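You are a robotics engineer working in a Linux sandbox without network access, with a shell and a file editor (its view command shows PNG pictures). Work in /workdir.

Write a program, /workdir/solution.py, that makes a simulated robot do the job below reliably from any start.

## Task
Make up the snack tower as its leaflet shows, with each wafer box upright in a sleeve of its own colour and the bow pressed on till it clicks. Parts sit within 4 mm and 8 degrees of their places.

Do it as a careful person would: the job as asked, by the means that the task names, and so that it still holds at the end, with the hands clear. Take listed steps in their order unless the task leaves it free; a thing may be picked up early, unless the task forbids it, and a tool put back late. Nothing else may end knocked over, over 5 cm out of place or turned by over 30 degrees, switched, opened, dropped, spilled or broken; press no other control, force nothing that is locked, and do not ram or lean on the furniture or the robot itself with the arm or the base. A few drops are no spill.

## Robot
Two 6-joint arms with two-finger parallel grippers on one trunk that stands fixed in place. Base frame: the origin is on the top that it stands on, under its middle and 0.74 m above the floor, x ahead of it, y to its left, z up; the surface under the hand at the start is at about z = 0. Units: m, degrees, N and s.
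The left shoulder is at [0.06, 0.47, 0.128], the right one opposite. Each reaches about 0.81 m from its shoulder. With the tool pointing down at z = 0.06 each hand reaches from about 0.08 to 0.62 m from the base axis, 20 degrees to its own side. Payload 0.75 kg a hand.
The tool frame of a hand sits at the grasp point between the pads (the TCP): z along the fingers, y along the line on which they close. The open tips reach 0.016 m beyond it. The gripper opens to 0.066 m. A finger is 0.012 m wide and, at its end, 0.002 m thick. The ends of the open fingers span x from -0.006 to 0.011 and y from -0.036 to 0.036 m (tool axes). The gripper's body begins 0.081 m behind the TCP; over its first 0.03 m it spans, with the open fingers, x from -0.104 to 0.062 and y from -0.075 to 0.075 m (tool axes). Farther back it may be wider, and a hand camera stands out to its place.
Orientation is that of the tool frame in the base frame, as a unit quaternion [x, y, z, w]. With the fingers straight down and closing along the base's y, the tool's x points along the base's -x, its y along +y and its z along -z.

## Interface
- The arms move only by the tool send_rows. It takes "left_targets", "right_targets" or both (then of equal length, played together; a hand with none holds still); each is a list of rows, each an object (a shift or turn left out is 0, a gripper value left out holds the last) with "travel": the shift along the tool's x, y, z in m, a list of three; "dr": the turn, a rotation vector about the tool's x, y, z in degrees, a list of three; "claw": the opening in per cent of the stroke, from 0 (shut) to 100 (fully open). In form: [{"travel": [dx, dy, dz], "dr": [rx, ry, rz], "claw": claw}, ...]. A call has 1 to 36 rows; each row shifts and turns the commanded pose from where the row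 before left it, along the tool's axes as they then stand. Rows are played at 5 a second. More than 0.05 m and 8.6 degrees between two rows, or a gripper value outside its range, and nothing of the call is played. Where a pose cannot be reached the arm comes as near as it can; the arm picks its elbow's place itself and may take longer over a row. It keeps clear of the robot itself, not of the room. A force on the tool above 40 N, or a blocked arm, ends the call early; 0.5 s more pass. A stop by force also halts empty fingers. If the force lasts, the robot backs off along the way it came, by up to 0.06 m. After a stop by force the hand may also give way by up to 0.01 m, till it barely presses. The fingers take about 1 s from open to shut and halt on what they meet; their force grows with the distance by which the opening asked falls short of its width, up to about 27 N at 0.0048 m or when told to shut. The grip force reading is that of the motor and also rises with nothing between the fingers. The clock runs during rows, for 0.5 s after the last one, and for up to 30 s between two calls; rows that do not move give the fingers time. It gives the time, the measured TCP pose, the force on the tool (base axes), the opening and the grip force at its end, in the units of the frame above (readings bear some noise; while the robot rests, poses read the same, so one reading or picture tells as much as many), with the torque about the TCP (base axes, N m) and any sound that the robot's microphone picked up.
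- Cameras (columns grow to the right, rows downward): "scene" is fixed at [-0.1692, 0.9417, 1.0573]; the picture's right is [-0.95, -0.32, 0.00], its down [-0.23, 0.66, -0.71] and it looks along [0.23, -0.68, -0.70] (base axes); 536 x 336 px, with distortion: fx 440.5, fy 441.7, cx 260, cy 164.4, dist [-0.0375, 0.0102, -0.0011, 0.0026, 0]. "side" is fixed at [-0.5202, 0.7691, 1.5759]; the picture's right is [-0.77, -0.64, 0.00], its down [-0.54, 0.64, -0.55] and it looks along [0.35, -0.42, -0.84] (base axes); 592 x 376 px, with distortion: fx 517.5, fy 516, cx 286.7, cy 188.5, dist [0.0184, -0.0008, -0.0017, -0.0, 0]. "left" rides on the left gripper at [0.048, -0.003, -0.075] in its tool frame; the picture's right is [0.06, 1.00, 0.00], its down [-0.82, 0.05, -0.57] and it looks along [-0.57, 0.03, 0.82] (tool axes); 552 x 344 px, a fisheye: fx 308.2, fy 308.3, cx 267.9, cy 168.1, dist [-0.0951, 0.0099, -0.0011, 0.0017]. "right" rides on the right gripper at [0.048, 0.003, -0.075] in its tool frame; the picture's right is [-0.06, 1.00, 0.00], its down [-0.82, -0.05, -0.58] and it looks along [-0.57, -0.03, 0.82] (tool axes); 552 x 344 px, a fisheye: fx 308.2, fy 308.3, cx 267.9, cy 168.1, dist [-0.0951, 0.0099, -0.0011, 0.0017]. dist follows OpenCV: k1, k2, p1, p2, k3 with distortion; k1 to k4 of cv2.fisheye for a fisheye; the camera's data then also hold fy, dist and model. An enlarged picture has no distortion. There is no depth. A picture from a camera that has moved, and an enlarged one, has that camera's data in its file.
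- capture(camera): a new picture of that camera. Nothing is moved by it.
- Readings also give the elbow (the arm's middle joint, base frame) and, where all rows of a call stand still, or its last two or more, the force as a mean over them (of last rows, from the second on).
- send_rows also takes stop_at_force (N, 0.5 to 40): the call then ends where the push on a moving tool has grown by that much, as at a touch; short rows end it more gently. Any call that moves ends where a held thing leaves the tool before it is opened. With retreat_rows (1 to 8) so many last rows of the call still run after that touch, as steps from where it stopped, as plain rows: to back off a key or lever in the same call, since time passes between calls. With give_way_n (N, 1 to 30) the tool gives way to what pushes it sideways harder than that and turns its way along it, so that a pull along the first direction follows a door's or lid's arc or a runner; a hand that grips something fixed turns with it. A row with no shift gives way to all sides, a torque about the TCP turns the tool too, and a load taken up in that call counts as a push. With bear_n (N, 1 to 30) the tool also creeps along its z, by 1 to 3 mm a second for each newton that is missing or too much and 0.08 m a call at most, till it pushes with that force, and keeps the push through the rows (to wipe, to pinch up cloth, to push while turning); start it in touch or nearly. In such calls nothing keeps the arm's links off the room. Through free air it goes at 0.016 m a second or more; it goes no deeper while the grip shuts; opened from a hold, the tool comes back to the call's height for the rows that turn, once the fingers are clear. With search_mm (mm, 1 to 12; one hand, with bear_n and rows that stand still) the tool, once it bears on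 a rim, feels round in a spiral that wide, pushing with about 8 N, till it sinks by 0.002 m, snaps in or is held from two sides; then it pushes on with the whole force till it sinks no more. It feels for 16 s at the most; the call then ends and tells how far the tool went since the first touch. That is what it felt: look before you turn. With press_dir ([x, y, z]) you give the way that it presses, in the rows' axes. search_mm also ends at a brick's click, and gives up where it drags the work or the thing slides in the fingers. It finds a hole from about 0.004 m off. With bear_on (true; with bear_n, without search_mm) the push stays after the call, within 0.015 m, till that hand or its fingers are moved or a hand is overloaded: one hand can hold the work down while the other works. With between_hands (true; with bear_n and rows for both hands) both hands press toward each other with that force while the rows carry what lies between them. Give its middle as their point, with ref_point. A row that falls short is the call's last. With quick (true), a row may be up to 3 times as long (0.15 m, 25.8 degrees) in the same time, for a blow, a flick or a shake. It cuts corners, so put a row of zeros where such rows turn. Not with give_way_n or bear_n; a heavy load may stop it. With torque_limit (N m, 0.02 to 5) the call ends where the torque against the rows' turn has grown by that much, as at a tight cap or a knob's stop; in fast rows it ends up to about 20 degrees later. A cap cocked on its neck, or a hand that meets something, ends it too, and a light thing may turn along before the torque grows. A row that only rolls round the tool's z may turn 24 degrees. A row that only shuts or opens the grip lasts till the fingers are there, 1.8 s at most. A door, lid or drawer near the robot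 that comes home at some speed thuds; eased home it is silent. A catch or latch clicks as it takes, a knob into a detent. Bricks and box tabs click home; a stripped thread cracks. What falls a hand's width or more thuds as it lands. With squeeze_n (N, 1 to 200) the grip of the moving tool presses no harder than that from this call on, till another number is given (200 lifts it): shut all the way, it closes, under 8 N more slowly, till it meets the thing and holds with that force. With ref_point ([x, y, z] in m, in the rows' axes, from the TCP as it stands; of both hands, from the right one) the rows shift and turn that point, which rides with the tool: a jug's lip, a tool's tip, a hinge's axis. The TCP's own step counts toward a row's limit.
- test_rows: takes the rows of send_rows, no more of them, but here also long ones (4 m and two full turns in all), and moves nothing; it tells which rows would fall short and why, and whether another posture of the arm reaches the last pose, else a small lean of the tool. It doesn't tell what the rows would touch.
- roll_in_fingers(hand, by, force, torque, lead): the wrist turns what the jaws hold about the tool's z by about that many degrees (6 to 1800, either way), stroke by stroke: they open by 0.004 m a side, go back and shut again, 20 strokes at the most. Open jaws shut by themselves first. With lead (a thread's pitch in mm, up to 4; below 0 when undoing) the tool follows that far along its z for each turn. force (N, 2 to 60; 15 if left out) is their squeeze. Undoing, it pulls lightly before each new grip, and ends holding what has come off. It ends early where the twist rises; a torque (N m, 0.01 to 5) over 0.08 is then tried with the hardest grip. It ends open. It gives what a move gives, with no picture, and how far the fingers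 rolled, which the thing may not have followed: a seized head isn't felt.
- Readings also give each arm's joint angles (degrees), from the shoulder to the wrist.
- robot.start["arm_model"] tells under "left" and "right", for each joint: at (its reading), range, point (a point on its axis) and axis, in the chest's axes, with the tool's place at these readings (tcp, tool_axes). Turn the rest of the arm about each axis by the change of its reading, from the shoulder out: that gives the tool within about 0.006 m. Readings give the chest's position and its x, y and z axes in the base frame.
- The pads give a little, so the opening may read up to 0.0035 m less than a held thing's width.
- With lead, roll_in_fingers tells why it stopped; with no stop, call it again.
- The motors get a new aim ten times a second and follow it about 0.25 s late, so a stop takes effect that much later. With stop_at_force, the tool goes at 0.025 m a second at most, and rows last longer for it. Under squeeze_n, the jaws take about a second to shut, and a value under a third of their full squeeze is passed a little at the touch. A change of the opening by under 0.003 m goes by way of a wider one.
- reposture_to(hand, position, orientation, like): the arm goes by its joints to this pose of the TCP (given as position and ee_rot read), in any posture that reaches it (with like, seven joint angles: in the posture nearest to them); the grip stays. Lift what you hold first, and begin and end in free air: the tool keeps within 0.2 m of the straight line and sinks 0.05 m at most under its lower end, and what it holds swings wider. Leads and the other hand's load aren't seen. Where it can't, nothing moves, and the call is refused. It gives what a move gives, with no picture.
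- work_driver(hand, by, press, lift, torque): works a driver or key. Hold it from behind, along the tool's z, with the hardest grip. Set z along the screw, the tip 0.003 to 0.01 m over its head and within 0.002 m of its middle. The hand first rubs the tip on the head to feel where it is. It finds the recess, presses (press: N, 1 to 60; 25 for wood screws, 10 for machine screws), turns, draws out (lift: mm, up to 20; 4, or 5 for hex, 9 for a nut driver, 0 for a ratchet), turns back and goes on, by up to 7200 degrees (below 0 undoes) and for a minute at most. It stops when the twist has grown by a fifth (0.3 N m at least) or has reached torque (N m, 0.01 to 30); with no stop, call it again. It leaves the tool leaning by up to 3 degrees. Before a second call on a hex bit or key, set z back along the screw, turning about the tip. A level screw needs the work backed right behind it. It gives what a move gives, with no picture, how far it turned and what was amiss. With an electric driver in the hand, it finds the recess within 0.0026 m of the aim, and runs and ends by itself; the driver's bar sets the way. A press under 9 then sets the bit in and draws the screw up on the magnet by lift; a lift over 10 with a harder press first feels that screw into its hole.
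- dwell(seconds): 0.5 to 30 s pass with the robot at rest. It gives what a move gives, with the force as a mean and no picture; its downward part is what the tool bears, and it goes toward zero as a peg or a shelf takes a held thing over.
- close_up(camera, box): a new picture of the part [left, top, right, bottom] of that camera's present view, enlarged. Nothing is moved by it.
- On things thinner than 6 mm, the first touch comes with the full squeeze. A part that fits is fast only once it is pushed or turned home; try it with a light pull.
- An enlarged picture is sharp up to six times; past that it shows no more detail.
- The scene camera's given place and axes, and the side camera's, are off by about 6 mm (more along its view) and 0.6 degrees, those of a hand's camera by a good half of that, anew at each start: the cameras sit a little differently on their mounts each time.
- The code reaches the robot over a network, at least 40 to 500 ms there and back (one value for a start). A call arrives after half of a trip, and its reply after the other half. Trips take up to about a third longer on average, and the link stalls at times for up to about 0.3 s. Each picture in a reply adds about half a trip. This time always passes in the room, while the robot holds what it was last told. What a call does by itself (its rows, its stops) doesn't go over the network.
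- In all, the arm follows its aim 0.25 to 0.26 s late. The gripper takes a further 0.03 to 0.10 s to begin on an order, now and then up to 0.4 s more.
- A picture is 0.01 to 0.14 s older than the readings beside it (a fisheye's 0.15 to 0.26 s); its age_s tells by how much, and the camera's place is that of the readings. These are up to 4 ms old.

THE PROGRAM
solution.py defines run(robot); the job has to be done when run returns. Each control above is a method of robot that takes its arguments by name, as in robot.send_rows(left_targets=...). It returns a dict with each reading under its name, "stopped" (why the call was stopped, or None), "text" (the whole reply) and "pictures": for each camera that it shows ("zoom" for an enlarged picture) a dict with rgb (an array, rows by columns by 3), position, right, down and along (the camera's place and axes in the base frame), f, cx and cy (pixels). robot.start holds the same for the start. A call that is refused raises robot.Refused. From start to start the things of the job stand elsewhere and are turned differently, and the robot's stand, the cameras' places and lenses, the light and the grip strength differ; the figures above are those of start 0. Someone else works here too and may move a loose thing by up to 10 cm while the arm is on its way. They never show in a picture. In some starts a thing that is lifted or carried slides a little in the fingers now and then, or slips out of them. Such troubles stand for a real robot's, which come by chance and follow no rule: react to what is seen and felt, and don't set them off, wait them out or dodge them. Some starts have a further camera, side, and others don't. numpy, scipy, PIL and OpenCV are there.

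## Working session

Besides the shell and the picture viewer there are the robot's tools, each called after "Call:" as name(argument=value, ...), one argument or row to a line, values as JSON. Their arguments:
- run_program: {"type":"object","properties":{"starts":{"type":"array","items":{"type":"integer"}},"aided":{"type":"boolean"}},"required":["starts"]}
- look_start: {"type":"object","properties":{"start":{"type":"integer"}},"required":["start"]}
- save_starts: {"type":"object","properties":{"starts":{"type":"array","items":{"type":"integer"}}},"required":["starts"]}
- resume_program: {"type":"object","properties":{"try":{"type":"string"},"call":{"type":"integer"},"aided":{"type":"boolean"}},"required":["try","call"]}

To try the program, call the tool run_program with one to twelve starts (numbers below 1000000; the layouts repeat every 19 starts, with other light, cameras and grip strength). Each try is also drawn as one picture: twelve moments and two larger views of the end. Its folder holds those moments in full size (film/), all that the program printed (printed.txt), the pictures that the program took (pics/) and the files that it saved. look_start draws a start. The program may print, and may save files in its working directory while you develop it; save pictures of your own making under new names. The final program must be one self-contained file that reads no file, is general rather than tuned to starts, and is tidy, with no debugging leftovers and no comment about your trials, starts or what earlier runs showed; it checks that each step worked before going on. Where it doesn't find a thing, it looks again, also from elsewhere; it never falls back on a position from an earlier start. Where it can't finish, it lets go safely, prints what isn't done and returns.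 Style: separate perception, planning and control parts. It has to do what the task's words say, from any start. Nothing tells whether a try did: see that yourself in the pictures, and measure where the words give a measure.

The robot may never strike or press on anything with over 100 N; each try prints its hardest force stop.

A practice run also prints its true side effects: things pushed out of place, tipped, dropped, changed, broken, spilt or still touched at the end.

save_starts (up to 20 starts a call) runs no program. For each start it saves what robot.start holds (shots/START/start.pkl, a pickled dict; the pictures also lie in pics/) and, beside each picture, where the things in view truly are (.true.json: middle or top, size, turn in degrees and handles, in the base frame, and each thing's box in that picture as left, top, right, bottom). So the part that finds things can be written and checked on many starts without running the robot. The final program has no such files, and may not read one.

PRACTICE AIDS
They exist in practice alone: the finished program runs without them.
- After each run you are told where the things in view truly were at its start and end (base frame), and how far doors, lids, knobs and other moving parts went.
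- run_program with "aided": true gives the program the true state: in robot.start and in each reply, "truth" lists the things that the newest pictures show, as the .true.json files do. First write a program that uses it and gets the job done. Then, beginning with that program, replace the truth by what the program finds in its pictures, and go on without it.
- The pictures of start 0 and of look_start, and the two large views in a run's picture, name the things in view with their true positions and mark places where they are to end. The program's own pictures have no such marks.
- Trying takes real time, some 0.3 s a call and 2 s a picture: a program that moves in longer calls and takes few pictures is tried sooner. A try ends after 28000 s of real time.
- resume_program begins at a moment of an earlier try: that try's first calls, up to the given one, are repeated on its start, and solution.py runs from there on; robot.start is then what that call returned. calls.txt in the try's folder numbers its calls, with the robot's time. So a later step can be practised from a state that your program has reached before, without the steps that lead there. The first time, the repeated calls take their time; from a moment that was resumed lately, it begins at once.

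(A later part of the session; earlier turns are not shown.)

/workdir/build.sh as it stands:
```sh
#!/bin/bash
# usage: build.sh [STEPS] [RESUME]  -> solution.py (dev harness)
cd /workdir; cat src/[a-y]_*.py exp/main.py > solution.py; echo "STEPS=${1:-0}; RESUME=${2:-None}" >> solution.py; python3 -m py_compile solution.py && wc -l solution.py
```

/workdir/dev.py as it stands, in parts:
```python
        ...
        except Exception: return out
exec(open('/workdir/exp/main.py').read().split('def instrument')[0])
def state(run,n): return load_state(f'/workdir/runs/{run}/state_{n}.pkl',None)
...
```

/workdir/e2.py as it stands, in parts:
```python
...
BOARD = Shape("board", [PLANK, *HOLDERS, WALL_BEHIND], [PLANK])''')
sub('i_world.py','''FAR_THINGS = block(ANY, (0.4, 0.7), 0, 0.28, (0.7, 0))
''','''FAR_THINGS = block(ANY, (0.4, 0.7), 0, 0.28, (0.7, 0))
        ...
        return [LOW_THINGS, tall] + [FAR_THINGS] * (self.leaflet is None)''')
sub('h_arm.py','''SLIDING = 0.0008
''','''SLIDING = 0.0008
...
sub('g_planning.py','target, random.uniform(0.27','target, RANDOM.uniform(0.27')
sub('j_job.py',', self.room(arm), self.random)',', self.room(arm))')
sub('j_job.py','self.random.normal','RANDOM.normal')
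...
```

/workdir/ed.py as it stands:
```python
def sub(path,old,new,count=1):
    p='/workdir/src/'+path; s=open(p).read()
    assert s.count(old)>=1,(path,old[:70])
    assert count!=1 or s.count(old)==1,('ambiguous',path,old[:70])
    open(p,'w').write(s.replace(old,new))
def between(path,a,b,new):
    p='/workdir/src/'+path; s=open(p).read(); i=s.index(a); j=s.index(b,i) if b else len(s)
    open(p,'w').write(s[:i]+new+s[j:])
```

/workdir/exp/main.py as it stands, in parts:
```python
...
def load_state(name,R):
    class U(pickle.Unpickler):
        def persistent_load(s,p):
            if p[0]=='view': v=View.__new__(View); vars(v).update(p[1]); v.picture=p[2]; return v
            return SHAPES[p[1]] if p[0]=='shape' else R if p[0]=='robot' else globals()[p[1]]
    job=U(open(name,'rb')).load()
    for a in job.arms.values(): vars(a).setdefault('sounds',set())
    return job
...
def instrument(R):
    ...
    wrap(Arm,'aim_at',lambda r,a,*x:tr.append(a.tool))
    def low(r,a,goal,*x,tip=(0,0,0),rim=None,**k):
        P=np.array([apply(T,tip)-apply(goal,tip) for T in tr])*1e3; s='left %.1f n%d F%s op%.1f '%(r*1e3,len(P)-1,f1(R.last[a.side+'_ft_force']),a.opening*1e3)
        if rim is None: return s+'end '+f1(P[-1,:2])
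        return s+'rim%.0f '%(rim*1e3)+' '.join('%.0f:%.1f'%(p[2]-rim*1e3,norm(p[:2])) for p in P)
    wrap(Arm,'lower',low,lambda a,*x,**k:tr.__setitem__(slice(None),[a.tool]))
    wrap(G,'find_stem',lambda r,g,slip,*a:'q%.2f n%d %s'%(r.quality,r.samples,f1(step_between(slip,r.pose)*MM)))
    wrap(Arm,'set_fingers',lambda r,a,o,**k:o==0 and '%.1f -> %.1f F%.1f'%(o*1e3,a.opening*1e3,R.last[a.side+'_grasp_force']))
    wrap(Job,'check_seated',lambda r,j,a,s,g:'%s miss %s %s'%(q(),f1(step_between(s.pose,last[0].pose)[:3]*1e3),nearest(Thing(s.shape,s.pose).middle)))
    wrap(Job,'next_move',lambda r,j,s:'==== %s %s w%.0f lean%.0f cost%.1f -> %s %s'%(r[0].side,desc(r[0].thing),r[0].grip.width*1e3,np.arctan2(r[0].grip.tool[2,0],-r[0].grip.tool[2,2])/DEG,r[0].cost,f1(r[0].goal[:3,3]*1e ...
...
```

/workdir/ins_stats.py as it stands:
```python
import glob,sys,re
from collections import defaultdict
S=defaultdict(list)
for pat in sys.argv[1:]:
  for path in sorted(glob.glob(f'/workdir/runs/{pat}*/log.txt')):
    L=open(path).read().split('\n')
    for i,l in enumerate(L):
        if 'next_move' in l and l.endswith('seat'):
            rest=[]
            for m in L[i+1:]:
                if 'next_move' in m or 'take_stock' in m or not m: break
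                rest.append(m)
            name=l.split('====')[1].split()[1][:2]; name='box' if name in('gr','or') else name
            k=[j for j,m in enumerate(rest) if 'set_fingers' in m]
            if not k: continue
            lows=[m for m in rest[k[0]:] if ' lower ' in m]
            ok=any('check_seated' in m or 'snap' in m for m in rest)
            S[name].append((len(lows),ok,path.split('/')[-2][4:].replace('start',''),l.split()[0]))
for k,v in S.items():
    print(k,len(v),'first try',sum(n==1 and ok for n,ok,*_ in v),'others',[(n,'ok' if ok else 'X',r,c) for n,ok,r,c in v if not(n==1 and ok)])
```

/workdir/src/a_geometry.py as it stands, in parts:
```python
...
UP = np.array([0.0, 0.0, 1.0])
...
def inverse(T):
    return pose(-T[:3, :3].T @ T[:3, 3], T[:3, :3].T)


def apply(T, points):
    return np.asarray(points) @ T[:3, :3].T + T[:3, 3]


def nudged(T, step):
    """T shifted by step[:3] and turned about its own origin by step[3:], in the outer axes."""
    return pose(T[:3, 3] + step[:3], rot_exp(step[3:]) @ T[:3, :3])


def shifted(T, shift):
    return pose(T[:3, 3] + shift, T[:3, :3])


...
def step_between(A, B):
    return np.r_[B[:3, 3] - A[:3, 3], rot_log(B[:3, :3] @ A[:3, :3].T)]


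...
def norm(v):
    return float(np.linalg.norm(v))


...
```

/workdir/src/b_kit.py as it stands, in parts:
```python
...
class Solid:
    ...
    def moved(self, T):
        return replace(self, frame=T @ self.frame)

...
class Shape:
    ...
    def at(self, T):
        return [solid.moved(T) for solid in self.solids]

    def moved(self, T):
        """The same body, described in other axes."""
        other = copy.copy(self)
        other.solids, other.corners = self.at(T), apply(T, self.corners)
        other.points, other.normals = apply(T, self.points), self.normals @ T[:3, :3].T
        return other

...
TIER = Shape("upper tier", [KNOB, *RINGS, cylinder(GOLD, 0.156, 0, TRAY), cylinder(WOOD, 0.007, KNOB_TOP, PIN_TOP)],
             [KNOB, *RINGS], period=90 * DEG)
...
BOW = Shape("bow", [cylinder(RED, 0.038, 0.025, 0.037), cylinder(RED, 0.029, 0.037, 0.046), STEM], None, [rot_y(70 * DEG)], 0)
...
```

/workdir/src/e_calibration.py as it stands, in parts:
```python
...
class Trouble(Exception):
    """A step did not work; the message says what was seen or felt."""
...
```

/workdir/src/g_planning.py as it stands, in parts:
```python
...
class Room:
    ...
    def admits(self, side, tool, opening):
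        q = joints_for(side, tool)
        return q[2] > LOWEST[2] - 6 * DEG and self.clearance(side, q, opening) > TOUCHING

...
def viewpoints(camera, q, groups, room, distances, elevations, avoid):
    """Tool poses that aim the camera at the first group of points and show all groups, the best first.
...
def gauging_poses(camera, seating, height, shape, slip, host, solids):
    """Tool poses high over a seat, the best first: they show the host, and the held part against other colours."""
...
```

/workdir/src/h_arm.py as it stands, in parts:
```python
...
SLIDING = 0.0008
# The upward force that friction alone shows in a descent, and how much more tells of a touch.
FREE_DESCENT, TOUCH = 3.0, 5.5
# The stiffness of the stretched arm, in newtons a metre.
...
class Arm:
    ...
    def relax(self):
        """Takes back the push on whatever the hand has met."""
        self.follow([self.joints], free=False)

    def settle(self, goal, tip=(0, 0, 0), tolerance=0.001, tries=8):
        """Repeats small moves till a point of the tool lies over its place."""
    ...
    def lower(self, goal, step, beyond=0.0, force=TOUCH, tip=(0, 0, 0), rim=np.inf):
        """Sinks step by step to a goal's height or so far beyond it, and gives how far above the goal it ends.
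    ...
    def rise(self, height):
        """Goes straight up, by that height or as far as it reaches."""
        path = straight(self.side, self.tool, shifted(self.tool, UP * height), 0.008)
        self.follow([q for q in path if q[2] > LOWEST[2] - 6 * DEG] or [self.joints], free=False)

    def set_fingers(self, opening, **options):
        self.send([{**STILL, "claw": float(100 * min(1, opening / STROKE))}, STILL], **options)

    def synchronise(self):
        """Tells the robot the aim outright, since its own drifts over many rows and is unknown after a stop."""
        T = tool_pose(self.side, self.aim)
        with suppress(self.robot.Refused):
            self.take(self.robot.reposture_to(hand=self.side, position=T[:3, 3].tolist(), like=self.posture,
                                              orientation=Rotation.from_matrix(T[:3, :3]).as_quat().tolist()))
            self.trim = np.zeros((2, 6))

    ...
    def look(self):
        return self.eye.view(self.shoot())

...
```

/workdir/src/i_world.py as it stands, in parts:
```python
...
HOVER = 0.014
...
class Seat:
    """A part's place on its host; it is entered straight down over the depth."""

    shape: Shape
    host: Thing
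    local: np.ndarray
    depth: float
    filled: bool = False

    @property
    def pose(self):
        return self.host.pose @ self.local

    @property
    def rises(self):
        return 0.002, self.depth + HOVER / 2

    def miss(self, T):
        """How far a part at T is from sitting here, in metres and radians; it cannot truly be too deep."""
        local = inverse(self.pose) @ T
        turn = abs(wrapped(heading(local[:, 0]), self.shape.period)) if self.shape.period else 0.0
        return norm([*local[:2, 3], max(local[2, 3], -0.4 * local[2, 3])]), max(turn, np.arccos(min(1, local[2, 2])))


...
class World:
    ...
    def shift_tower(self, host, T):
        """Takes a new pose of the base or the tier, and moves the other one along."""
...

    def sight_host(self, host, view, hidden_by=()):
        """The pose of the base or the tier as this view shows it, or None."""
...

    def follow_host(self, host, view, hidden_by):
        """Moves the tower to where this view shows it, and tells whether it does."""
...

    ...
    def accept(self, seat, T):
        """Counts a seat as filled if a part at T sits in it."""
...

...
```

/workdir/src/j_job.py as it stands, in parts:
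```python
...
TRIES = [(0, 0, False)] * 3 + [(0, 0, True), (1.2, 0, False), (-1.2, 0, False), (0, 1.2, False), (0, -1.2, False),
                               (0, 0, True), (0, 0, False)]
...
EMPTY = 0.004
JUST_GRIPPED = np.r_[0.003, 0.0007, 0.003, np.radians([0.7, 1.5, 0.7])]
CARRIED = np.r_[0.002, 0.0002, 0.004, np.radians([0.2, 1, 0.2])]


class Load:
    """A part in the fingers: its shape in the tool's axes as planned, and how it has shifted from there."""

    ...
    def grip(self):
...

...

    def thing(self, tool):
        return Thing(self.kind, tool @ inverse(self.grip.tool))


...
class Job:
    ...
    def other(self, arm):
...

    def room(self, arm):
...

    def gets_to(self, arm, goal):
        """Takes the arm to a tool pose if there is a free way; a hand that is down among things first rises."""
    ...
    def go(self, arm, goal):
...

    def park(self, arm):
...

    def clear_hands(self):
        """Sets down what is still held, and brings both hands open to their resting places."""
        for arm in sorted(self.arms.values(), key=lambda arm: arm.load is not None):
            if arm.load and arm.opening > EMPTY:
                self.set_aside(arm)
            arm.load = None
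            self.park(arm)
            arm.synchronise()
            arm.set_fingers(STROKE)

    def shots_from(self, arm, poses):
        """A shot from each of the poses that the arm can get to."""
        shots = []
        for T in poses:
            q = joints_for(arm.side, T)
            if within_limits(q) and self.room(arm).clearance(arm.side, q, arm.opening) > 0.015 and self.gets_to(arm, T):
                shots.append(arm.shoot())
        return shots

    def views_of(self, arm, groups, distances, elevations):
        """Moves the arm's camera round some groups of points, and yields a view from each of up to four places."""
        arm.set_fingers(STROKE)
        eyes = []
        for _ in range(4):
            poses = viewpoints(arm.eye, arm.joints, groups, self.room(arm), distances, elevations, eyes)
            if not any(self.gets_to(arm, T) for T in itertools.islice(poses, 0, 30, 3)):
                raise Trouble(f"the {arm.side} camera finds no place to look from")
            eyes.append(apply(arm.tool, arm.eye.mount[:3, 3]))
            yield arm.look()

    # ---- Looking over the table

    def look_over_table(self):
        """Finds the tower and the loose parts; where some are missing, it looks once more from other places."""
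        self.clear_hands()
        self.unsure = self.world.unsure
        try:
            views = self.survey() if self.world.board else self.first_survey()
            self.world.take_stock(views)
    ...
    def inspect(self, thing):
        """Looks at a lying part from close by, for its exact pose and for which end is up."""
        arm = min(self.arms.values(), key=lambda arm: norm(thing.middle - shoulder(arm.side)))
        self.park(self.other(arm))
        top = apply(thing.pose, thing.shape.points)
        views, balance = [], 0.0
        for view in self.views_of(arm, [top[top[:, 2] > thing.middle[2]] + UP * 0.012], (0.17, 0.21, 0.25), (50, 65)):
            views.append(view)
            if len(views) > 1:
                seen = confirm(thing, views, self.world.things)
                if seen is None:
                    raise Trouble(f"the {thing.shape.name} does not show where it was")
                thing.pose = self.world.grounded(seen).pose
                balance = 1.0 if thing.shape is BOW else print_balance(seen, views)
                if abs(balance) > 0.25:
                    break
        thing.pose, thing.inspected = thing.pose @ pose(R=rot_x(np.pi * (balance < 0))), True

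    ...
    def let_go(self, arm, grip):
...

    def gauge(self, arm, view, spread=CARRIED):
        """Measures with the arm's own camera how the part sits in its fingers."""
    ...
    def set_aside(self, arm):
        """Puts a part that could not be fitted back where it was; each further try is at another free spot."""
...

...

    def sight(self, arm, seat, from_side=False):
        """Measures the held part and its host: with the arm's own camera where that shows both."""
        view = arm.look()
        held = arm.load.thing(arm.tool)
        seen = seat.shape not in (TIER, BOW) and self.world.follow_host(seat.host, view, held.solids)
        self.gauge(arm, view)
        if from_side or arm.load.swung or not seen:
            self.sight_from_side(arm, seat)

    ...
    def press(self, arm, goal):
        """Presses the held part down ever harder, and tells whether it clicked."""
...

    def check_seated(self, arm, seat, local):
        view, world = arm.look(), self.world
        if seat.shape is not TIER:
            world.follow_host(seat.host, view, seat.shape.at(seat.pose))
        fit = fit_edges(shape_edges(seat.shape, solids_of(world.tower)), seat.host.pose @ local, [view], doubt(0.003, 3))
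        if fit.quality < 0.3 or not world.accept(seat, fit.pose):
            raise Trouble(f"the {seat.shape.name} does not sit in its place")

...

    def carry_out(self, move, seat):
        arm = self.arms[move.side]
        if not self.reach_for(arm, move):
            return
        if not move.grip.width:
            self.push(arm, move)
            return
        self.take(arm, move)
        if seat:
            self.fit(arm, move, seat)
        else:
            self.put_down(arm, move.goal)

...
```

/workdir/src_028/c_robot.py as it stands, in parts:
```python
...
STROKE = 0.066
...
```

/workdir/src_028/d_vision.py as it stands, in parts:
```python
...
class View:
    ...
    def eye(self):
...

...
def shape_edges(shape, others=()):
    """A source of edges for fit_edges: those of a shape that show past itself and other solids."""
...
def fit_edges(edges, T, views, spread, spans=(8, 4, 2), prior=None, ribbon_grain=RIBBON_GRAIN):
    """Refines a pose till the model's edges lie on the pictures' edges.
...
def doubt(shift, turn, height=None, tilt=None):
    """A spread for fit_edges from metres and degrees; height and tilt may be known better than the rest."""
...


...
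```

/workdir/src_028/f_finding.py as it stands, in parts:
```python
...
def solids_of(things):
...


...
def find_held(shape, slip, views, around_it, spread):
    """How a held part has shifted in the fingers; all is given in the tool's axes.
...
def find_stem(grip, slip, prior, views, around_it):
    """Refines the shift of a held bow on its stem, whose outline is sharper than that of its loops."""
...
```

```bash
cd /workdir; cat > e3.py <<'EOF'
from ed import *
sub('j_job.py','''CARRIED = np.r_[0.002, 0.0002, 0.004, np.radians([0.2, 1, 0.2])]
''','''CARRIED = np.r_[0.002, 0.0002, 0.004, np.radians([0.2, 1, 0.2])]
KNOCKED = np.r_[0.002, 0.0002, 0.004, np.radians([0.2, 6, 0.2])]
# These parts hide their hosts from the camera of the hand that holds them.
HIDING = TIER, BOW
''')
between('j_job.py','    def clear_hands(self):','    def shots_from','''    def clear_hands(self):
        """Sets down what is still held, and brings both hands open to their resting places."""
        idle, busy = sorted(self.arms.values(), key=lambda arm: arm.load is not None)
        with suppress(Trouble):
            self.park(idle)
        for arm in busy, idle:
            if arm.load and arm.opening > EMPTY:
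                self.set_aside(arm)
            arm.load = None
            self.park(arm)
            arm.synchronise()
            arm.set_fingers(STROKE)

''')
between('j_job.py','    def views_of(','    # ---- Looking over the table','''    def views_of(self, arm, groups, distances, elevations, least=1):
        """Moves the arm's camera round some groups of points, and yields a view from each of up to four places."""
        arm.set_fingers(STROKE)
        eyes = []
        while len(eyes) < 4:
            poses = viewpoints(arm.eye, arm.joints, groups, self.room(arm), distances, elevations, eyes)
            if not any(self.gets_to(arm, T) for T in itertools.islice(poses, 0, 30, 3)):
                break
            eyes.append(apply(arm.tool, arm.eye.mount[:3, 3]))
            yield arm.look()
        if len(eyes) < least:
            raise Trouble(f"the {arm.side} camera finds no place to look from")

''')
sub('j_job.py','(0.17, 0.21, 0.25), (50, 65)):','(0.17, 0.21, 0.25), (50, 65), 2):')
between('j_job.py','    def sight(self, arm, seat','    def check_seated','''    def sight(self, arm, seat, from_side=False, spread=CARRIED):
        """Measures the held part and its host: with the arm's own camera where that shows both."""
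        view, held = arm.look(), arm.load.thing(arm.tool)
        seen = seat.shape not in HIDING and self.world.follow_host(seat.host, view, held.solids)
        self.gauge(arm, view, spread)
        if from_side or arm.load.swung or not seen:
            self.sight_from_side(arm, seat)

    def sight_from_above(self, arm, seat, seating, spread):
        """Measures from high over the seat, where the picture shows the part's foot and much of the host."""
        load, world = arm.load, self.world
        height = world.tower_top + 0.015 + load.foot[2]
        poses = gauging_poses(arm.eye, seating, height, load.shape, load.slip, seat.host, solids_of(world.things))
        if any(self.gets_to(arm, T) for T in poses):
            self.sight(arm, seat, spread=spread)

    def sight_from_side(self, arm, seat):
        """Measures the held part against its host with the other arm's camera, from two sides."""
        load, host, views, inward = arm.load, seat.host, [], inverse(arm.tool)
        held = load.thing(arm.tool)
        points = apply(held.pose, held.shape.corners)
        groups = [points[points[:, 2] < points[:, 2].min() + 0.026], apply(host.pose, host.shape.points[::2])]
        for view in self.views_of(self.other(arm), groups, (0.17, 0.21, 0.25, 0.29), (18, 28, 38)):
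            seen = self.world.sight_host(host, view, held.solids + arm.solids)
            if seen is not None:
                views.append(view.moved(inward @ host.pose @ inverse(seen)))
            if len(views) == 2:
                break
        around_it = [solid.moved(inward) for solid in solids_of(self.world.tower)]
        fit = find_held(load.shape, load.slip, views, around_it, doubt(0.003, 2))
        if fit.quality < 0.3:
            raise Trouble(f"the {host.shape.name} and the {load.kind.name} do not show from the side")
        if load.kind is BOW:
            fit = max(find_stem(load.planned.tool, fit.pose, load.slip, views, around_it), replace(fit, quality=0.35),
                      key=lambda fit: fit.quality)
        foot, turn = apply(fit.pose @ inverse(load.slip), load.foot), step_between(load.slip, fit.pose)
        load.slip = nudged(load.slip, turn * ([0, 0, 0, 1, 1, 1] if load.kind in HIDING else [0, 0, 0, 0, 1, 0]))
        self.world.shift_tower(host, shifted(host.pose, arm.tool[:3, :3] @ (load.foot - foot)))

    def insert(self, arm, seat, local):
        """Lowers the held part into its seat; a part that is held up is lifted, measured again and tried anew."""
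        load, above, spread = arm.load, UP * (seat.depth + HOVER), CARRIED

        def seating():
            return seat.host.pose @ local @ load.grip.tool

        for x, y, from_side in TRIES:
            if spread is not None:
                if seat.shape not in HIDING:
                    self.sight_from_above(arm, seat, seating(), spread)
                self.go(arm, shifted(seating(), above))
            self.sight(arm, seat, from_side)
            tool, before, spread = shifted(seating(), [x / 1000, y / 1000, 0]), arm.tool, None
            if load.swung and not self.room(arm).admits(arm.side, tool, arm.opening):
                raise Trouble(f"the {seat.shape.name} has swung too far in the fingers")
            arm.settle(shifted(tool, above), load.foot, 0.0025)
            if norm((apply(before, load.foot) - apply(tool, load.foot))[:2]) > 0.007:
                continue
            if self.goes_home(arm, seat, tool, seating):
                return
            arm.rise(shifted(seating(), above)[2, 3] - arm.tool[2, 3])
            spread = KNOCKED
        raise Trouble(f"the {seat.shape.name} does not go into its place")

    def goes_home(self, arm, seat, tool, seating):
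        """Lowers the held part, and tells whether it got home; the bow is pressed ever harder till it clicks."""
        opening, near = arm.opening, max(0.006, seat.depth - 0.014)
        left = arm.lower(tool, 0.003, beyond=0.002, tip=arm.load.foot, rim=seat.depth)
        if seat.shape is BOW:
            if not arm.clicked and left < 0.0075 and abs(arm.opening - opening) < SLIDING:
                arm.lower(tool, 0.003, beyond=0.008, force=PRESS)
                arm.relax()
            return arm.clicked
        if left < near:
            self.gauge(arm, arm.look())
        return left < near and arm.tool[2, 3] - seating()[2, 3] < near

''')
sub('h_arm.py','''# The upward force that friction alone shows in a descent, and how much more tells of a touch.
FREE_DESCENT, TOUCH = 3.0, 5.5''','''# The upward force that friction alone shows in a descent, how much more tells of a touch, and the hardest press.
FREE_DESCENT, TOUCH, PRESS = 3.0, 5.5, 12.0''')
EOF
python3 e3.py; cat t_plan.py; cat a7.py
```

```text
"""usage: t_plan.py MODE seeds...   MODE t = truth layout with noise, r = random; R suffix = also routes"""
exec(open('/workdir/dev.py').read())
def make(seed,mode):
    rng=np.random.default_rng(seed); T=truth(seed); job=state('016_start42',337); w=job.world=World()
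    by=lambda n:[t for t in T if n in t['name']]
    off=rng.uniform(-.012,.012,2)
    xy=lambda t:np.array(t['centre'][:2])+off
    b=xy(by('board')[0]) if by('board') else np.array([.309,.015])+off
    w.board=Thing(BOARD,pose([*b,0]))
    lf=by('leaflet'); w.leaflet=Thing(LEAFLET,pose([*((xy(lf[0]) if lf else b+[.27,0])-[.096,0]),0]))
    ground=lambda p:BOARD_TOP*bool(np.all(np.abs(p-b)<[.15,.32]))
    w.base.pose=pose([*xy(by('base')[0]),BOARD_TOP],rot_z(by('base')[0]['yaw']*DEG if mode=='t' else rng.uniform(0,7)))
    def put(S,p,yaw,rest=0,flip=False):
        R=S.rests[rest]; R=R if rest==0 else rot_z(-heading(R[:,2]))@R
        return Thing(S,S.resting(rot_z(yaw+np.pi*flip)@R,p,ground(p)),inspected=True)
    cols=list(rng.permutation(6)); cloth=[xy(t) for t in by('duster')+by('cloth')]
    t=by('tier')[0]; w.loose=[put(TIER,xy(t),t['yaw']*DEG)]
    items=[]
    for k,t in enumerate(by('wafer')):
        ly=t['tilt']>30; items.append(((GREEN_BOX,ORANGE_BOX)[cols[k%6]%2],xy(t),(t['yaw']+90)*DEG,0 if not ly else 2 if t['centre'][2]>.021 else 1))
    for t in by('tube'): items.append((TUBE,xy(t),(t['yaw']+90)*DEG,int(t['tilt']>30)))
    items.append((BOW,xy(by('bow')[0]),0,0))
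    for S,p,yaw,rest in items:
        if mode=='r' and rng.random()<.6:
            for _ in range(300):
                r=int(rng.choice([0,0,0,1,1,2][:6 if 'box' in S.name else 4 if S is TUBE else 3])); p2=rng.uniform([0,.1],[.6,.43]) if S is not TUBE else rng.uniform([0,-.44],[.4,-.1])
                th=put(S,p2,rng.uniform(0,7),r); P=apply(th.pose,np.r_[S.corners,S.points])
                others=w.things+[put(*i) for i in items if i[1] is not p]
                sol=[s for s in solids_of(others) if s.half[1]<.3 and not(s.colour==WOOD and s.wall)]+ROBOT_STAND
                if distance_from(sol,P).min()>.025 and distance_from([s for s in w.board.solids if s.wall],P).min()>.002 and len({ground(q[:2]) for q in P})==1 and all(norm(p2-c)>.1 for c in cloth): p,yaw,rest=p2,heading(th.pose[:,2] if r else th.pose[:,0]),r; break
        w.loose.append(put(S,p+rng.normal(size=2)*.001,yaw,rest,rest and rng.random()<.5))
    def fake(colour,points,views):
        ok=(points[:,0]<.63)&(np.abs(points[:,1])<.53)&(distance_from(ROBOT_STAND,points+UP*.005)>0)&(distance_from(solids_of(w.loose+[w.base,w.leaflet]),points+UP*.005)>.004)
        for c in cloth: ok&=np.abs(points[:,:2]-c).max(1)>.06
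        return ok*2.-1
    globals()['votes']=fake
    w.ground=level_ground([],w.board,[t for t in w.loose if not t.lying])
    for side,a in job.arms.items(): a.read=joints_for(side,pose([.25,.45*SIDES[side],.3],pointing_down()))-a.eye.offsets; a.opening=STROKE; a.load=None
    job.parked=set(SIDES); job.unsure=[]
    return job
def follow(a,path,free=True): a.read=path[-1]-a.eye.offsets
Arm.follow=follow; Arm.synchronise=lambda a:None; Arm.set_fingers=lambda a,o,**k:setattr(a,'opening',o or cur[0].grip.width); Arm.look=lambda a:None
Arm.settle=lambda a,goal,*x,**k:a.follow([joints_for(a.side,goal)])
def lower(a,h,*x,**k): a.follow([joints_for(a.side,shifted(a.tool,UP*(h[2,3]-a.tool[2,3])))]); a.sounds.add('snap'); return 0.
Arm.lower=lower; Job.gauge=lambda *a:None; Job.check_seated=lambda j,a,s,l:j.world.accept(s,s.host.pose@l)
confirm=lambda t,*a:t; Job.inspect=lambda j,t:None; cur=[None]
def sight(j,arm,seat,*a):
    if seat.shape in(TIER,BOW):
        held=arm.load.thing(arm.tool); P=apply(held.pose,held.shape.corners)
        g=j.views_of(j.other(arm),[P[P[:,2]<P[:,2].min()+.026],apply(seat.host.pose,seat.host.shape.points[::2])],(.17,.21,.25,.29),(18,28,38)); next(g); next(g)
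Job.sight=sight
if __name__=='__main__':
  mode=sys.argv[1]
  for seed in map(int,sys.argv[2:]):
    job=make(seed,mode[0]); w=job.world; out=[]; t0=time.time()
    try:
        for k in range(30):
            if not w.open_seats: break
            m,seat=job.next_move(w.open_seats); cur[0]=m
            out.append('%s%s%s%.1f'%(m.thing.shape.name[:2],m.side[0].upper(),'=' if seat else 'P' if not m.grip.width else '_' if m.goal[2,2]<.5 else '^' if m.thing.lying else '>',m.cost))
            if 'R' in mode: job.carry_out(m,seat)
            else:
                w.loose.remove(m.thing)
                w.accept(seat,m.goal) if seat else w.loose.append(Thing(m.thing.shape,m.goal,True))
        else: out.append('LOOP')
        if 'R' in mode:
            for a in job.arms.values(): job.park(a)
    except Trouble as e:
        out.append('FAIL %s '%e+' '.join('%s%s%s'%(t.shape.name[:2],f1(t.middle*1e3),'L%.0f'%(heading(t.pose[:,2])/DEG) if t.lying else '') for t in w.loose if t.shape in[s.shape for s in w.open_seats]))
    print(seed,'%.0fs'%(time.time()-t0),' '.join(o for o in out if '=' not in o or float(o.split('=')[1])>3),flush=True)
exec(open('/workdir/dev.py').read())
for run in ('028_start83','028_start84','028_start87','028_start82'):
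    ns=sorted(int(f.split('_')[-1][:-4]) for f in glob.glob(f'runs/{run}/state_*.pkl'))
    for n in ns:
        job=state(run,n); w=job.world
        for t in w.loose: t.inspected=True
        try: mv,seat=job.next_move(w.open_seats)
        except Exception as e: print(e); continue
        if not seat or seat.shape in (TIER,BOW): continue
        arm=job.arms[mv.side]; w.loose.remove(mv.thing); load=Load(mv,mv.start@mv.grip.tool); S=mv.goal@mv.grip.tool; H=w.tower_top+.015+load.foot[2]; sol=solids_of(w.things)
        t=time.time(); P=gauging_poses(arm.eye,S,H,load.shape,load.slip,seat.host,sol); t=time.time()-t
        def d(T): v=arm.eye.view_from(T); return '%s e%d h%.2f'%(f1(((T-S)[:3,3]@S[:3,:3])*1e3),len(held_edges(load.shape,sol)(v,T@load.slip)[0]),v.shows(apply(seat.host.pose,seat.host.shape.points)).mean())
        print(run[9:],n,seat.shape.name[:2],'w%.0f'%(mv.grip.width*1e3),'old',d(raised(arm.side,S,H)),'new',d(P[0]),'free',len(held_edges(load.shape,[])(arm.eye.view_from(S),S@load.slip)[0]),'%.2f'%t)
```

```bash
cd /workdir; cat > e4.py <<'EOF'
from ed import *
between('j_job.py','    def sight_from_above(','    def sight_from_side','''    def approach(self, arm, seat, spread):
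        """Brings the held part just over its seat; on the way it is measured from where the pictures tell most."""
        load, world = arm.load, self.world
        if seat.shape not in HIDING:
            poses = gauging_poses(arm.eye, load.tool_for(seat), world.tower_top + 0.015 + load.foot[2],
                                  load.shape, load.slip, seat.host, solids_of(world.things))
            if any(self.gets_to(arm, T) for T in poses):
                self.sight(arm, seat, spread=spread)
        self.go(arm, shifted(load.tool_for(seat), UP * seat.entry))

''')
between('j_job.py','    def insert(','    def carry_out','''    def insert(self, arm, seat):
        """Lowers the held part into its seat; a part that is held up is lifted, measured again and tried anew."""
        load = arm.load
        self.approach(arm, seat, CARRIED)
        for x, y, from_side in TRIES:
            self.sight(arm, seat, from_side)
            goal, before = shifted(load.tool_for(seat), [x / 1000, y / 1000, 0]), arm.tool
            if load.swung and not self.room(arm).admits(arm.side, goal, arm.opening):
                raise Trouble(f"the {seat.shape.name} has swung too far in the fingers")
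            arm.settle(shifted(goal, UP * seat.entry), load.foot, 0.0025)
            if norm((apply(before, load.foot) - apply(goal, load.foot))[:2]) > 0.007:
                continue
            if self.goes_home(arm, seat, goal):
                return
            arm.rise(load.tool_for(seat)[2, 3] + seat.entry - arm.tool[2, 3])
            self.approach(arm, seat, KNOCKED)
        raise Trouble(f"the {seat.shape.name} does not go into its place")

    def goes_home(self, arm, seat, goal):
        """Lowers the held part, and tells whether it got home; the bow is pressed ever harder till it clicks."""
        opening, near = arm.opening, max(0.006, seat.depth - 0.014)
        left = arm.lower(goal, 0.003, beyond=0.002, tip=arm.load.foot, rim=seat.depth)
        if seat.shape is BOW:
            if not arm.clicked and left < 0.0075 and abs(arm.opening - opening) < SLIDING:
                arm.lower(goal, 0.003, beyond=0.008, force=PRESS)
                arm.relax()
            return arm.clicked
        if left < near:
            self.gauge(arm, arm.look())
        return left < near and arm.tool[2, 3] - arm.load.tool_for(seat)[2, 3] < near

    def check_seated(self, arm, seat):
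        view, world = arm.look(), self.world
        if seat.shape is not TIER:
            world.follow_host(seat.host, view, seat.shape.at(seat.pose))
        fit = fit_edges(shape_edges(seat.shape, solids_of(world.tower)), seat.pose, [view], doubt(0.003, 3))
        if fit.quality < 0.3 or not world.accept(seat, fit.pose):
            raise Trouble(f"the {seat.shape.name} does not sit in its place")

    def fit(self, arm, move, seat):
        seat.local = inverse(seat.host.pose) @ move.goal
        self.insert(arm, seat)
        seat.filled = seat.shape is BOW
        self.let_go(arm, move.grip)
        self.park(self.other(arm))
        if not seat.filled:
            self.check_seated(arm, seat)

''')
sub('j_job.py','''    def thing(self, tool):
''','''    def tool_for(self, seat):
        return seat.pose @ self.grip.tool

    def thing(self, tool):
''')
sub('i_world.py','''    @property
    def rises(self):
''','''    @property
    def entry(self):
        return self.depth + HOVER

    @property
    def rises(self):
''')
EOF
python3 e4.py
python3 - <<'EOF'
s=open('/workdir/exp/main.py').read()
s=s.replace("lambda r,j,a,s,g:'%s miss","lambda r,j,a,s:'%s miss")
s=s.replace("for a in job.arms.values(): vars(a).setdefault('sounds',set())","for a in job.arms.values(): vars(a).setdefault('sounds',set()); vars(a).setdefault('upthrust',0.)")
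open('/workdir/exp/main.py','w').write(s)
s=open('/workdir/t_plan.py').read()
s=s.replace("Job.check_seated=lambda j,a,s,l:j.world.accept(s,s.host.pose@l)","Job.check_seated=lambda j,a,s:j.world.accept(s,s.pose)").replace("def sight(j,arm,seat,*a):","def sight(j,arm,seat,*a,**k):")
open('/workdir/t_plan.py','w').write(s)
EOF
export OMP_NUM_THREADS=1 OPENBLAS_NUM_THREADS=1
(timeout 560 python3 t_plan.py tR 0 1 2 3 4 5 6 7 8 9 > a.txt 2>&1 & timeout 560 python3 t_plan.py tR 10 11 12 13 14 15 16 17 18 > b.txt 2>&1; wait); cat a.txt b.txt
```

```text
0 37s orL_3.3 orL_1.5 orL^4.2 orL^2.6
1 46s orL^2.6 grL^4.3 orL_3.5 grL^4.3 orL^4.3 orL^4.3
2 67s grL^4.5 orL>0.9 tuR>0.8
3 54s orL_3.3 grL^4.6 grL=3.3 orL^4.4 tuR^4.9
4 42s 
5 29s grL^4.3 tuR=3.6
6 30s orL^2.6 grL^4.3
7 27s grL^4.3 tuR^3.7
8 46s grL^4.8 tuR>1.0
9 43s orL_3.7 orL^4.3 tuR^3.5
10 44s grL^4.3 grL_3.7 grL^4.5 tuR_3.0 tuR>1.2 tuR^4.2
11 54s grL_3.7 grLP1.2 grL_3.6 grL^4.5 grL^4.4
12 48s 
13 60s grL>3.6 orL^4.3
14 41s tuR_3.0 tuR^3.8
15 36s orL_2.4 orL^2.3 tuR>1.3
16 29s grL^4.3 tuR=3.4 tuR^3.8
17 31s grL=4.0 grL_1.4 orL^4.4 grL^2.5 grL=3.8 tuR^3.5
18 61s tuR>0.8 tuR>0.8
```

```bash
cd /workdir; ./build.sh 0
```

```text
2399 solution.py
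```

Call:
run_program(
  starts=[114,123,119,121,122,129],
)

```text
start 114: the program ran to its end; ended at 1338 s after 638 calls; force stops 0; side effects: none; picture: runs/029_start114/film.png
truly, at the start (base frame, m): tower base middle [0.224, 0.015, 0.073], turned -90.0 degrees; wafer box middle [0.229, 0.36, 0.048], turned 92.0 degrees; wafer box middle [0.48, 0.32, 0.008], turned -73.0 degrees; wafer box middle [0.309, 0.289, 0.057], turned -45.0 degrees; wafer box middle [0.396, 0.141, 0.057], turned -71.0 degrees; wafer box middle [0.02, 0.206, 0.022], turned 179.0 degrees; wafer box middle [0.055, 0.273, 0.048], turned -165.0 degrees; upper tier middle [0.342, -0.262, 0.046], turned 90.0 degrees; sweet tube middle [0.104, -0.329, 0.038], turned 106.0 degrees; sweet tube middle [0.006, -0.2, 0.038], turned 41.0 degrees; sweet tube middle [0.175, -0.359, 0.038], turned 157.0 degrees; sweet tube middle [0.082, -0.2, 0.038], turned -149.0 degrees; ribbon bow middle [0.376, 0.02, 0.033], turned -171.0 degrees; tower kit board middle [0.259, 0.015, 0.011], turned -90.0 degrees; tower leaflet middle [0.529, 0.015, 0.133], turned -90.0 degrees; yellow duster middle [0.314, 0.485, 0.014]
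truly, at the end (base frame, m): tower base middle [0.224, 0.014, 0.073], turned -90.0 degrees; wafer box middle [0.159, 0.013, 0.065], turned 90.0 degrees; wafer box middle [0.192, 0.069, 0.065], turned 30.0 degrees; wafer box middle [0.256, 0.069, 0.065], turned -30.0 degrees; wafer box middle [0.192, -0.042, 0.065], turned 150.0 degrees; wafer box middle [0.255, -0.042, 0.065], turned -150.0 degrees; wafer box middle [0.287, 0.014, 0.065], turned -90.0 degrees; upper tier middle [0.224, 0.014, 0.156], turned 179.0 degrees; sweet tube middle [0.191, 0.048, 0.162], turned -82.0 degrees; sweet tube middle [0.19, -0.019, 0.162], turned -8.0 degrees; sweet tube middle [0.258, 0.047, 0.162], turned -88.0 degrees; sweet tube middle [0.256, -0.02, 0.162], turned 96.0 degrees; ribbon bow middle [0.224, 0.014, 0.205], turned -168.0 degrees; yellow duster middle [0.314, 0.485, 0.014]; red dishcloth middle [0.348, -0.464, 0.019]

start 123: the program ran to its end; ended at 1102 s after 635 calls; force stops 0; side effects: none; picture: runs/029_start123/film.png
truly, at the start (base frame, m): tower base middle [0.214, 0.043, 0.073], turned 83.0 degrees; wafer box middle [0.38, 0.068, 0.057], turned -110.0 degrees; wafer box middle [0.247, 0.193, 0.057], turned 74.0 degrees; wafer box middle [0.403, 0.003, 0.057], turned -47.0 degrees; wafer box middle [0.09, 0.314, 0.008], turned 75.0 degrees; wafer box middle [0.164, 0.212, 0.057], turned -83.0 degrees; wafer box middle [0.369, 0.246, 0.057], turned 41.0 degrees; upper tier middle [0.35, -0.284, 0.046], turned 104.0 degrees; sweet tube middle [0.305, -0.137, 0.047], turned 139.0 degrees; sweet tube middle [0.098, -0.264, 0.038], turned -11.0 degrees; sweet tube middle [0.065, -0.145, 0.038], turned -140.0 degrees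; sweet tube middle [0.11, -0.189, 0.011], turned 91.0 degrees; ribbon bow middle [0.454, 0.278, 0.033], turned -90.0 degrees; tower kit board middle [0.309, 0.015, 0.011], turned -90.0 degrees; tower leaflet middle [0.576, 0.031, 0.133], turned -90.0 degrees; yellow duster middle [0.364, 0.485, 0.014]
truly, at the end (base frame, m): tower base middle [0.214, 0.043, 0.073], turned 82.0 degrees; wafer box middle [0.277, 0.034, 0.065], turned -98.0 degrees; wafer box middle [0.15, 0.051, 0.065], turned 83.0 degrees; wafer box middle [0.19, 0.103, 0.065], turned 22.0 degrees; wafer box middle [0.239, -0.016, 0.065], turned -158.0 degrees; wafer box middle [0.175, -0.008, 0.065], turned 142.0 degrees; wafer box middle [0.253, 0.093, 0.065], turned -37.0 degrees; upper tier middle [0.214, 0.043, 0.156], turned 171.0 degrees; sweet tube middle [0.241, 0.005, 0.162], turned -153.0 degrees; sweet tube middle [0.252, 0.07, 0.162], turned 62.0 degrees; sweet tube middle [0.176, 0.015, 0.162], turned 162.0 degrees; sweet tube middle [0.186, 0.081, 0.162], turned 140.0 degrees; ribbon bow middle [0.214, 0.043, 0.205], turned 133.0 degrees; yellow duster middle [0.364, 0.485, 0.014]; red dishcloth middle [0.398, -0.464, 0.019]; orange t-shirt middle [0.07, -0.746, 0.026]

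start 119: the program ran to its end; ended at 892 s after 562 calls; force stops 0; side effects: none; picture: runs/029_start119/film.png
truly, at the start (base frame, m): tower base middle [0.253, 0.018, 0.073], turned 4.0 degrees; wafer box middle [0.242, 0.243, 0.057], turned -149.0 degrees; wafer box middle [0.285, 0.326, 0.057], turned 94.0 degrees; wafer box middle [0.302, 0.153, 0.057], turned 157.0 degrees; wafer box middle [0.22, 0.301, 0.057], turned 69.0 degrees; wafer box middle [0.11, 0.196, 0.057], turned -130.0 degrees; wafer box middle [0.042, 0.285, 0.008], turned 103.0 degrees; upper tier middle [0.32, -0.194, 0.046], turned -177.0 degrees; sweet tube middle [0.182, -0.243, 0.047], turned 59.0 degrees; sweet tube middle [0.139, -0.327, 0.038], turned 130.0 degrees; sweet tube middle [-0.003, -0.115, 0.038], turned 8.0 degrees; sweet tube middle [0.177, -0.395, 0.038], turned 42.0 degrees; ribbon bow middle [0.422, 0.298, 0.024], turned 166.0 degrees; tower kit board middle [0.259, 0.015, 0.011], turned -90.0 degrees; tower leaflet middle [0.529, 0.015, 0.133], turned -90.0 degrees; yellow duster middle [0.315, 0.485, 0.014]
truly, at the end (base frame, m): tower base middle [0.253, 0.017, 0.073], turned 4.0 degrees; wafer box middle [0.258, -0.047, 0.065], turned 4.0 degrees; wafer box middle [0.201, -0.019, 0.065], turned -56.0 degrees; wafer box middle [0.195, 0.046, 0.065], turned 64.0 degrees; wafer box middle [0.248, 0.08, 0.065], turned -176.0 degrees; wafer box middle [0.306, 0.053, 0.065], turned -56.0 degrees; wafer box middle [0.311, -0.012, 0.065], turned 64.0 degrees; upper tier middle [0.253, 0.017, 0.156], turned 5.0 degrees; sweet tube middle [0.223, -0.019, 0.162], turned 51.0 degrees; sweet tube middle [0.283, 0.052, 0.162], turned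 10.0 degrees; sweet tube middle [0.29, -0.014, 0.162], turned 1.0 degrees; sweet tube middle [0.218, 0.048, 0.162], turned 123.0 degrees; ribbon bow middle [0.253, 0.017, 0.205], turned 110.0 degrees; yellow duster middle [0.315, 0.485, 0.014]; red dishcloth middle [0.348, -0.464, 0.019]

start 121: the program ran to its end; ended at 1105 s after 631 calls; force stops 0; side effects: none; picture: runs/029_start121/film.png
truly, at the start (base frame, m): tower base middle [0.274, -0.035, 0.073], turned -90.0 degrees; wafer box middle [0.175, 0.141, 0.057], turned 107.0 degrees; wafer box middle [0.315, 0.361, 0.015], turned 162.0 degrees; wafer box middle [0.449, 0.276, 0.057], turned -48.0 degrees; wafer box middle [0.232, 0.359, 0.048], turned -48.0 degrees; wafer box middle [0.264, 0.216, 0.057], turned 61.0 degrees; wafer box middle [0.162, 0.26, 0.057], turned -35.0 degrees; upper tier middle [0.364, -0.26, 0.046], turned -90.0 degrees; sweet tube middle [0.114, -0.32, 0.011], turned 90.0 degrees; sweet tube middle [0.425, -0.118, 0.047], turned 159.0 degrees; sweet tube middle [0.243, -0.273, 0.047], turned 38.0 degrees; sweet tube middle [0.204, -0.379, 0.038], turned 95.0 degrees; ribbon bow middle [0.248, 0.146, 0.033], turned 155.0 degrees; tower kit board middle [0.309, -0.035, 0.011], turned -90.0 degrees; yellow duster middle [0.365, 0.435, 0.013]; tower leaflet middle [0.579, -0.051, 0.133], turned -88.0 degrees
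truly, at the end (base frame, m): tower base middle [0.274, -0.039, 0.073], turned -90.0 degrees; wafer box middle [0.306, 0.016, 0.065], turned 150.0 degrees; wafer box middle [0.242, -0.095, 0.065], turned -29.0 degrees; wafer box middle [0.21, -0.04, 0.065], turned 90.0 degrees; wafer box middle [0.242, 0.016, 0.065], turned -150.0 degrees; wafer box middle [0.306, -0.094, 0.065], turned 30.0 degrees; wafer box middle [0.338, -0.04, 0.065], turned 90.0 degrees; upper tier middle [0.273, -0.039, 0.156], turned 90.0 degrees; sweet tube middle [0.306, -0.006, 0.162], turned 57.0 degrees; sweet tube middle [0.24, -0.073, 0.162], turned 158.0 degrees; sweet tube middle [0.306, -0.072, 0.162], turned -3.0 degrees; sweet tube middle [0.24, -0.006, 0.162], turned -162.0 degrees; ribbon bow middle [0.273, -0.039, 0.205], turned -101.0 degrees; yellow duster middle [0.364, 0.435, 0.013]; red dishcloth middle [0.398, -0.514, 0.019]

start 122: the program ran to its end; ended at 1236 s after 661 calls; force stops 0; side effects: none; picture: runs/029_start122/film.png
truly, at the start (base frame, m): tower base middle [0.324, 0.015, 0.073], turned -90.0 degrees; wafer box middle [0.189, 0.419, 0.008], turned 24.0 degrees; wafer box middle [0.332, 0.315, 0.057], turned 61.0 degrees; wafer box middle [0.123, 0.163, 0.048], turned 108.0 degrees; wafer box middle [0.226, 0.269, 0.057], turned -70.0 degrees; wafer box middle [0.146, 0.268, 0.048], turned -94.0 degrees; wafer box middle [0.492, 0.211, 0.057], turned 72.0 degrees; upper tier middle [0.388, -0.298, 0.046], turned -89.0 degrees; sweet tube middle [0.461, -0.057, 0.047], turned -126.0 degrees; sweet tube middle [0.161, -0.014, 0.038], turned -178.0 degrees; sweet tube middle [0.229, -0.193, 0.047], turned -15.0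 degrees; sweet tube middle [0.149, -0.197, 0.038], turned -99.0 degrees; ribbon bow middle [0.405, -0.133, 0.033], turned -81.0 degrees; tower kit board middle [0.359, 0.015, 0.011], turned -90.0 degrees; tower leaflet middle [0.624, 0.064, 0.133], turned -89.0 degrees; yellow duster middle [0.414, 0.486, 0.014]
truly, at the end (base frame, m): tower base middle [0.324, 0.015, 0.073], turned -90.0 degrees; wafer box middle [0.357, -0.041, 0.065], turned 30.0 degrees; wafer box middle [0.389, 0.014, 0.065], turned -90.0 degrees; wafer box middle [0.261, 0.014, 0.065], turned -90.0 degrees; wafer box middle [0.293, 0.07, 0.065], turned -149.0 degrees; wafer box middle [0.357, 0.069, 0.065], turned 150.0 degrees; wafer box middle [0.293, -0.042, 0.065], turned -29.0 degrees; upper tier middle [0.325, 0.015, 0.156], turned -1.0 degrees; sweet tube middle [0.359, 0.047, 0.162], turned -108.0 degrees; sweet tube middle [0.292, 0.049, 0.162], turned -147.0 degrees; sweet tube middle [0.357, -0.019, 0.162], turned 28.0 degrees; sweet tube middle [0.291, -0.018, 0.162], turned -126.0 degrees; ribbon bow middle [0.325, 0.015, 0.205], turned -79.0 degrees; yellow duster middle [0.414, 0.486, 0.014]; red dishcloth middle [0.448, -0.464, 0.019]; orange t-shirt middle [0.12, -0.746, 0.026]

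start 129: the program ran to its end; ended at 1281 s after 669 calls; force stops 0; side effects: none; picture: runs/029_start129/film.png
truly, at the start (base frame, m): tower base middle [0.274, 0.015, 0.073], turned -90.0 degrees; wafer box middle [0.116, 0.276, 0.048], turned 169.0 degrees; wafer box middle [0.45, 0.14, 0.057], turned 125.0 degrees; wafer box middle [0.118, 0.348, 0.048], turned 34.0 degrees; wafer box middle [0.352, 0.318, 0.057], turned 34.0 degrees; wafer box middle [0.245, 0.262, 0.057], turned 98.0 degrees; wafer box middle [0.545, 0.281, 0.022], turned 88.0 degrees; upper tier middle [0.347, -0.193, 0.046], turned -90.0 degrees; sweet tube middle [0.112, -0.254, 0.038], turned 86.0 degrees; sweet tube middle [0.099, -0.189, 0.038], turned 164.0 degrees; sweet tube middle [0.281, -0.36, 0.038], turned -137.0 degrees; sweet tube middle [0.455, -0.238, 0.047], turned 20.0 degrees; ribbon bow middle [0.343, 0.156, 0.033], turned -23.0 degrees; red dishcloth middle [0.398, -0.464, 0.019]; yellow duster middle [0.365, 0.485, 0.014]
truly, at the end (base frame, m): tower base middle [0.274, 0.013, 0.073], turned -90.0 degrees; wafer box middle [0.21, 0.013, 0.065], turned 90.0 degrees; wafer box middle [0.242, -0.043, 0.065], turned -30.0 degrees; wafer box middle [0.306, -0.043, 0.065], turned 30.0 degrees; wafer box middle [0.242, 0.068, 0.065], turned -150.0 degrees; wafer box middle [0.306, 0.068, 0.065], turned 149.0 degrees; wafer box middle [0.338, 0.013, 0.065], turned -90.0 degrees; upper tier middle [0.273, 0.013, 0.156], turned 179.0 degrees; sweet tube middle [0.24, 0.047, 0.162], turned 1.0 degrees; sweet tube middle [0.307, 0.045, 0.162], turned 127.0 degrees; sweet tube middle [0.24, -0.02, 0.162], turned -121.0 degrees; sweet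 tube middle [0.306, -0.021, 0.162], turned 110.0 degrees; ribbon bow middle [0.273, 0.013, 0.205], turned -40.0 degrees; yellow duster middle [0.365, 0.485, 0.014]; red dishcloth middle [0.398, -0.464, 0.019]; orange t-shirt middle [0.07, -0.746, 0.026]
```

```bash
cd /workdir; for d in runs/029_*; do echo == $d; grep -E "PRINT|STOP|REFUSED|END|Traceback|SOUND" $d/log.txt | cut -c1-220; done; python3 ins_stats.py 029
```

```text
== runs/029_start114
#431 t896 c113 SOUND heard: snap
#638 t1338 c178 END 111111111111 rss 405
== runs/029_start119
#384 t618 c102 SOUND heard: snap
#562 t892 c143 END 111111111111 rss 417
== runs/029_start121
#415 t744 c106 SOUND heard: snap
#631 t1104 c152 END 111111111111 rss 397
== runs/029_start122
#287 t539 c81 PRINT Trying again: the orange box does not show where it was. 
#466 t902 c133 SOUND heard: snap
#661 t1236 c180 END 111111111111 rss 408
== runs/029_start123
#411 t701 c106 SOUND heard: snap
#635 t1102 c169 END 111111111111 rss 386
== runs/029_start129
#467 t896 c112 SOUND heard: snap
#669 t1281 c169 END 111111111111 rss 418
box 36 first try 36 others []
up 6 first try 5 others [(2, 'ok', '129', '#373')]
bo 6 first try 5 others [(2, 'ok', '121', '#385')]
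tu 24 first try 23 others [(2, 'ok', '114', '#544')]
```

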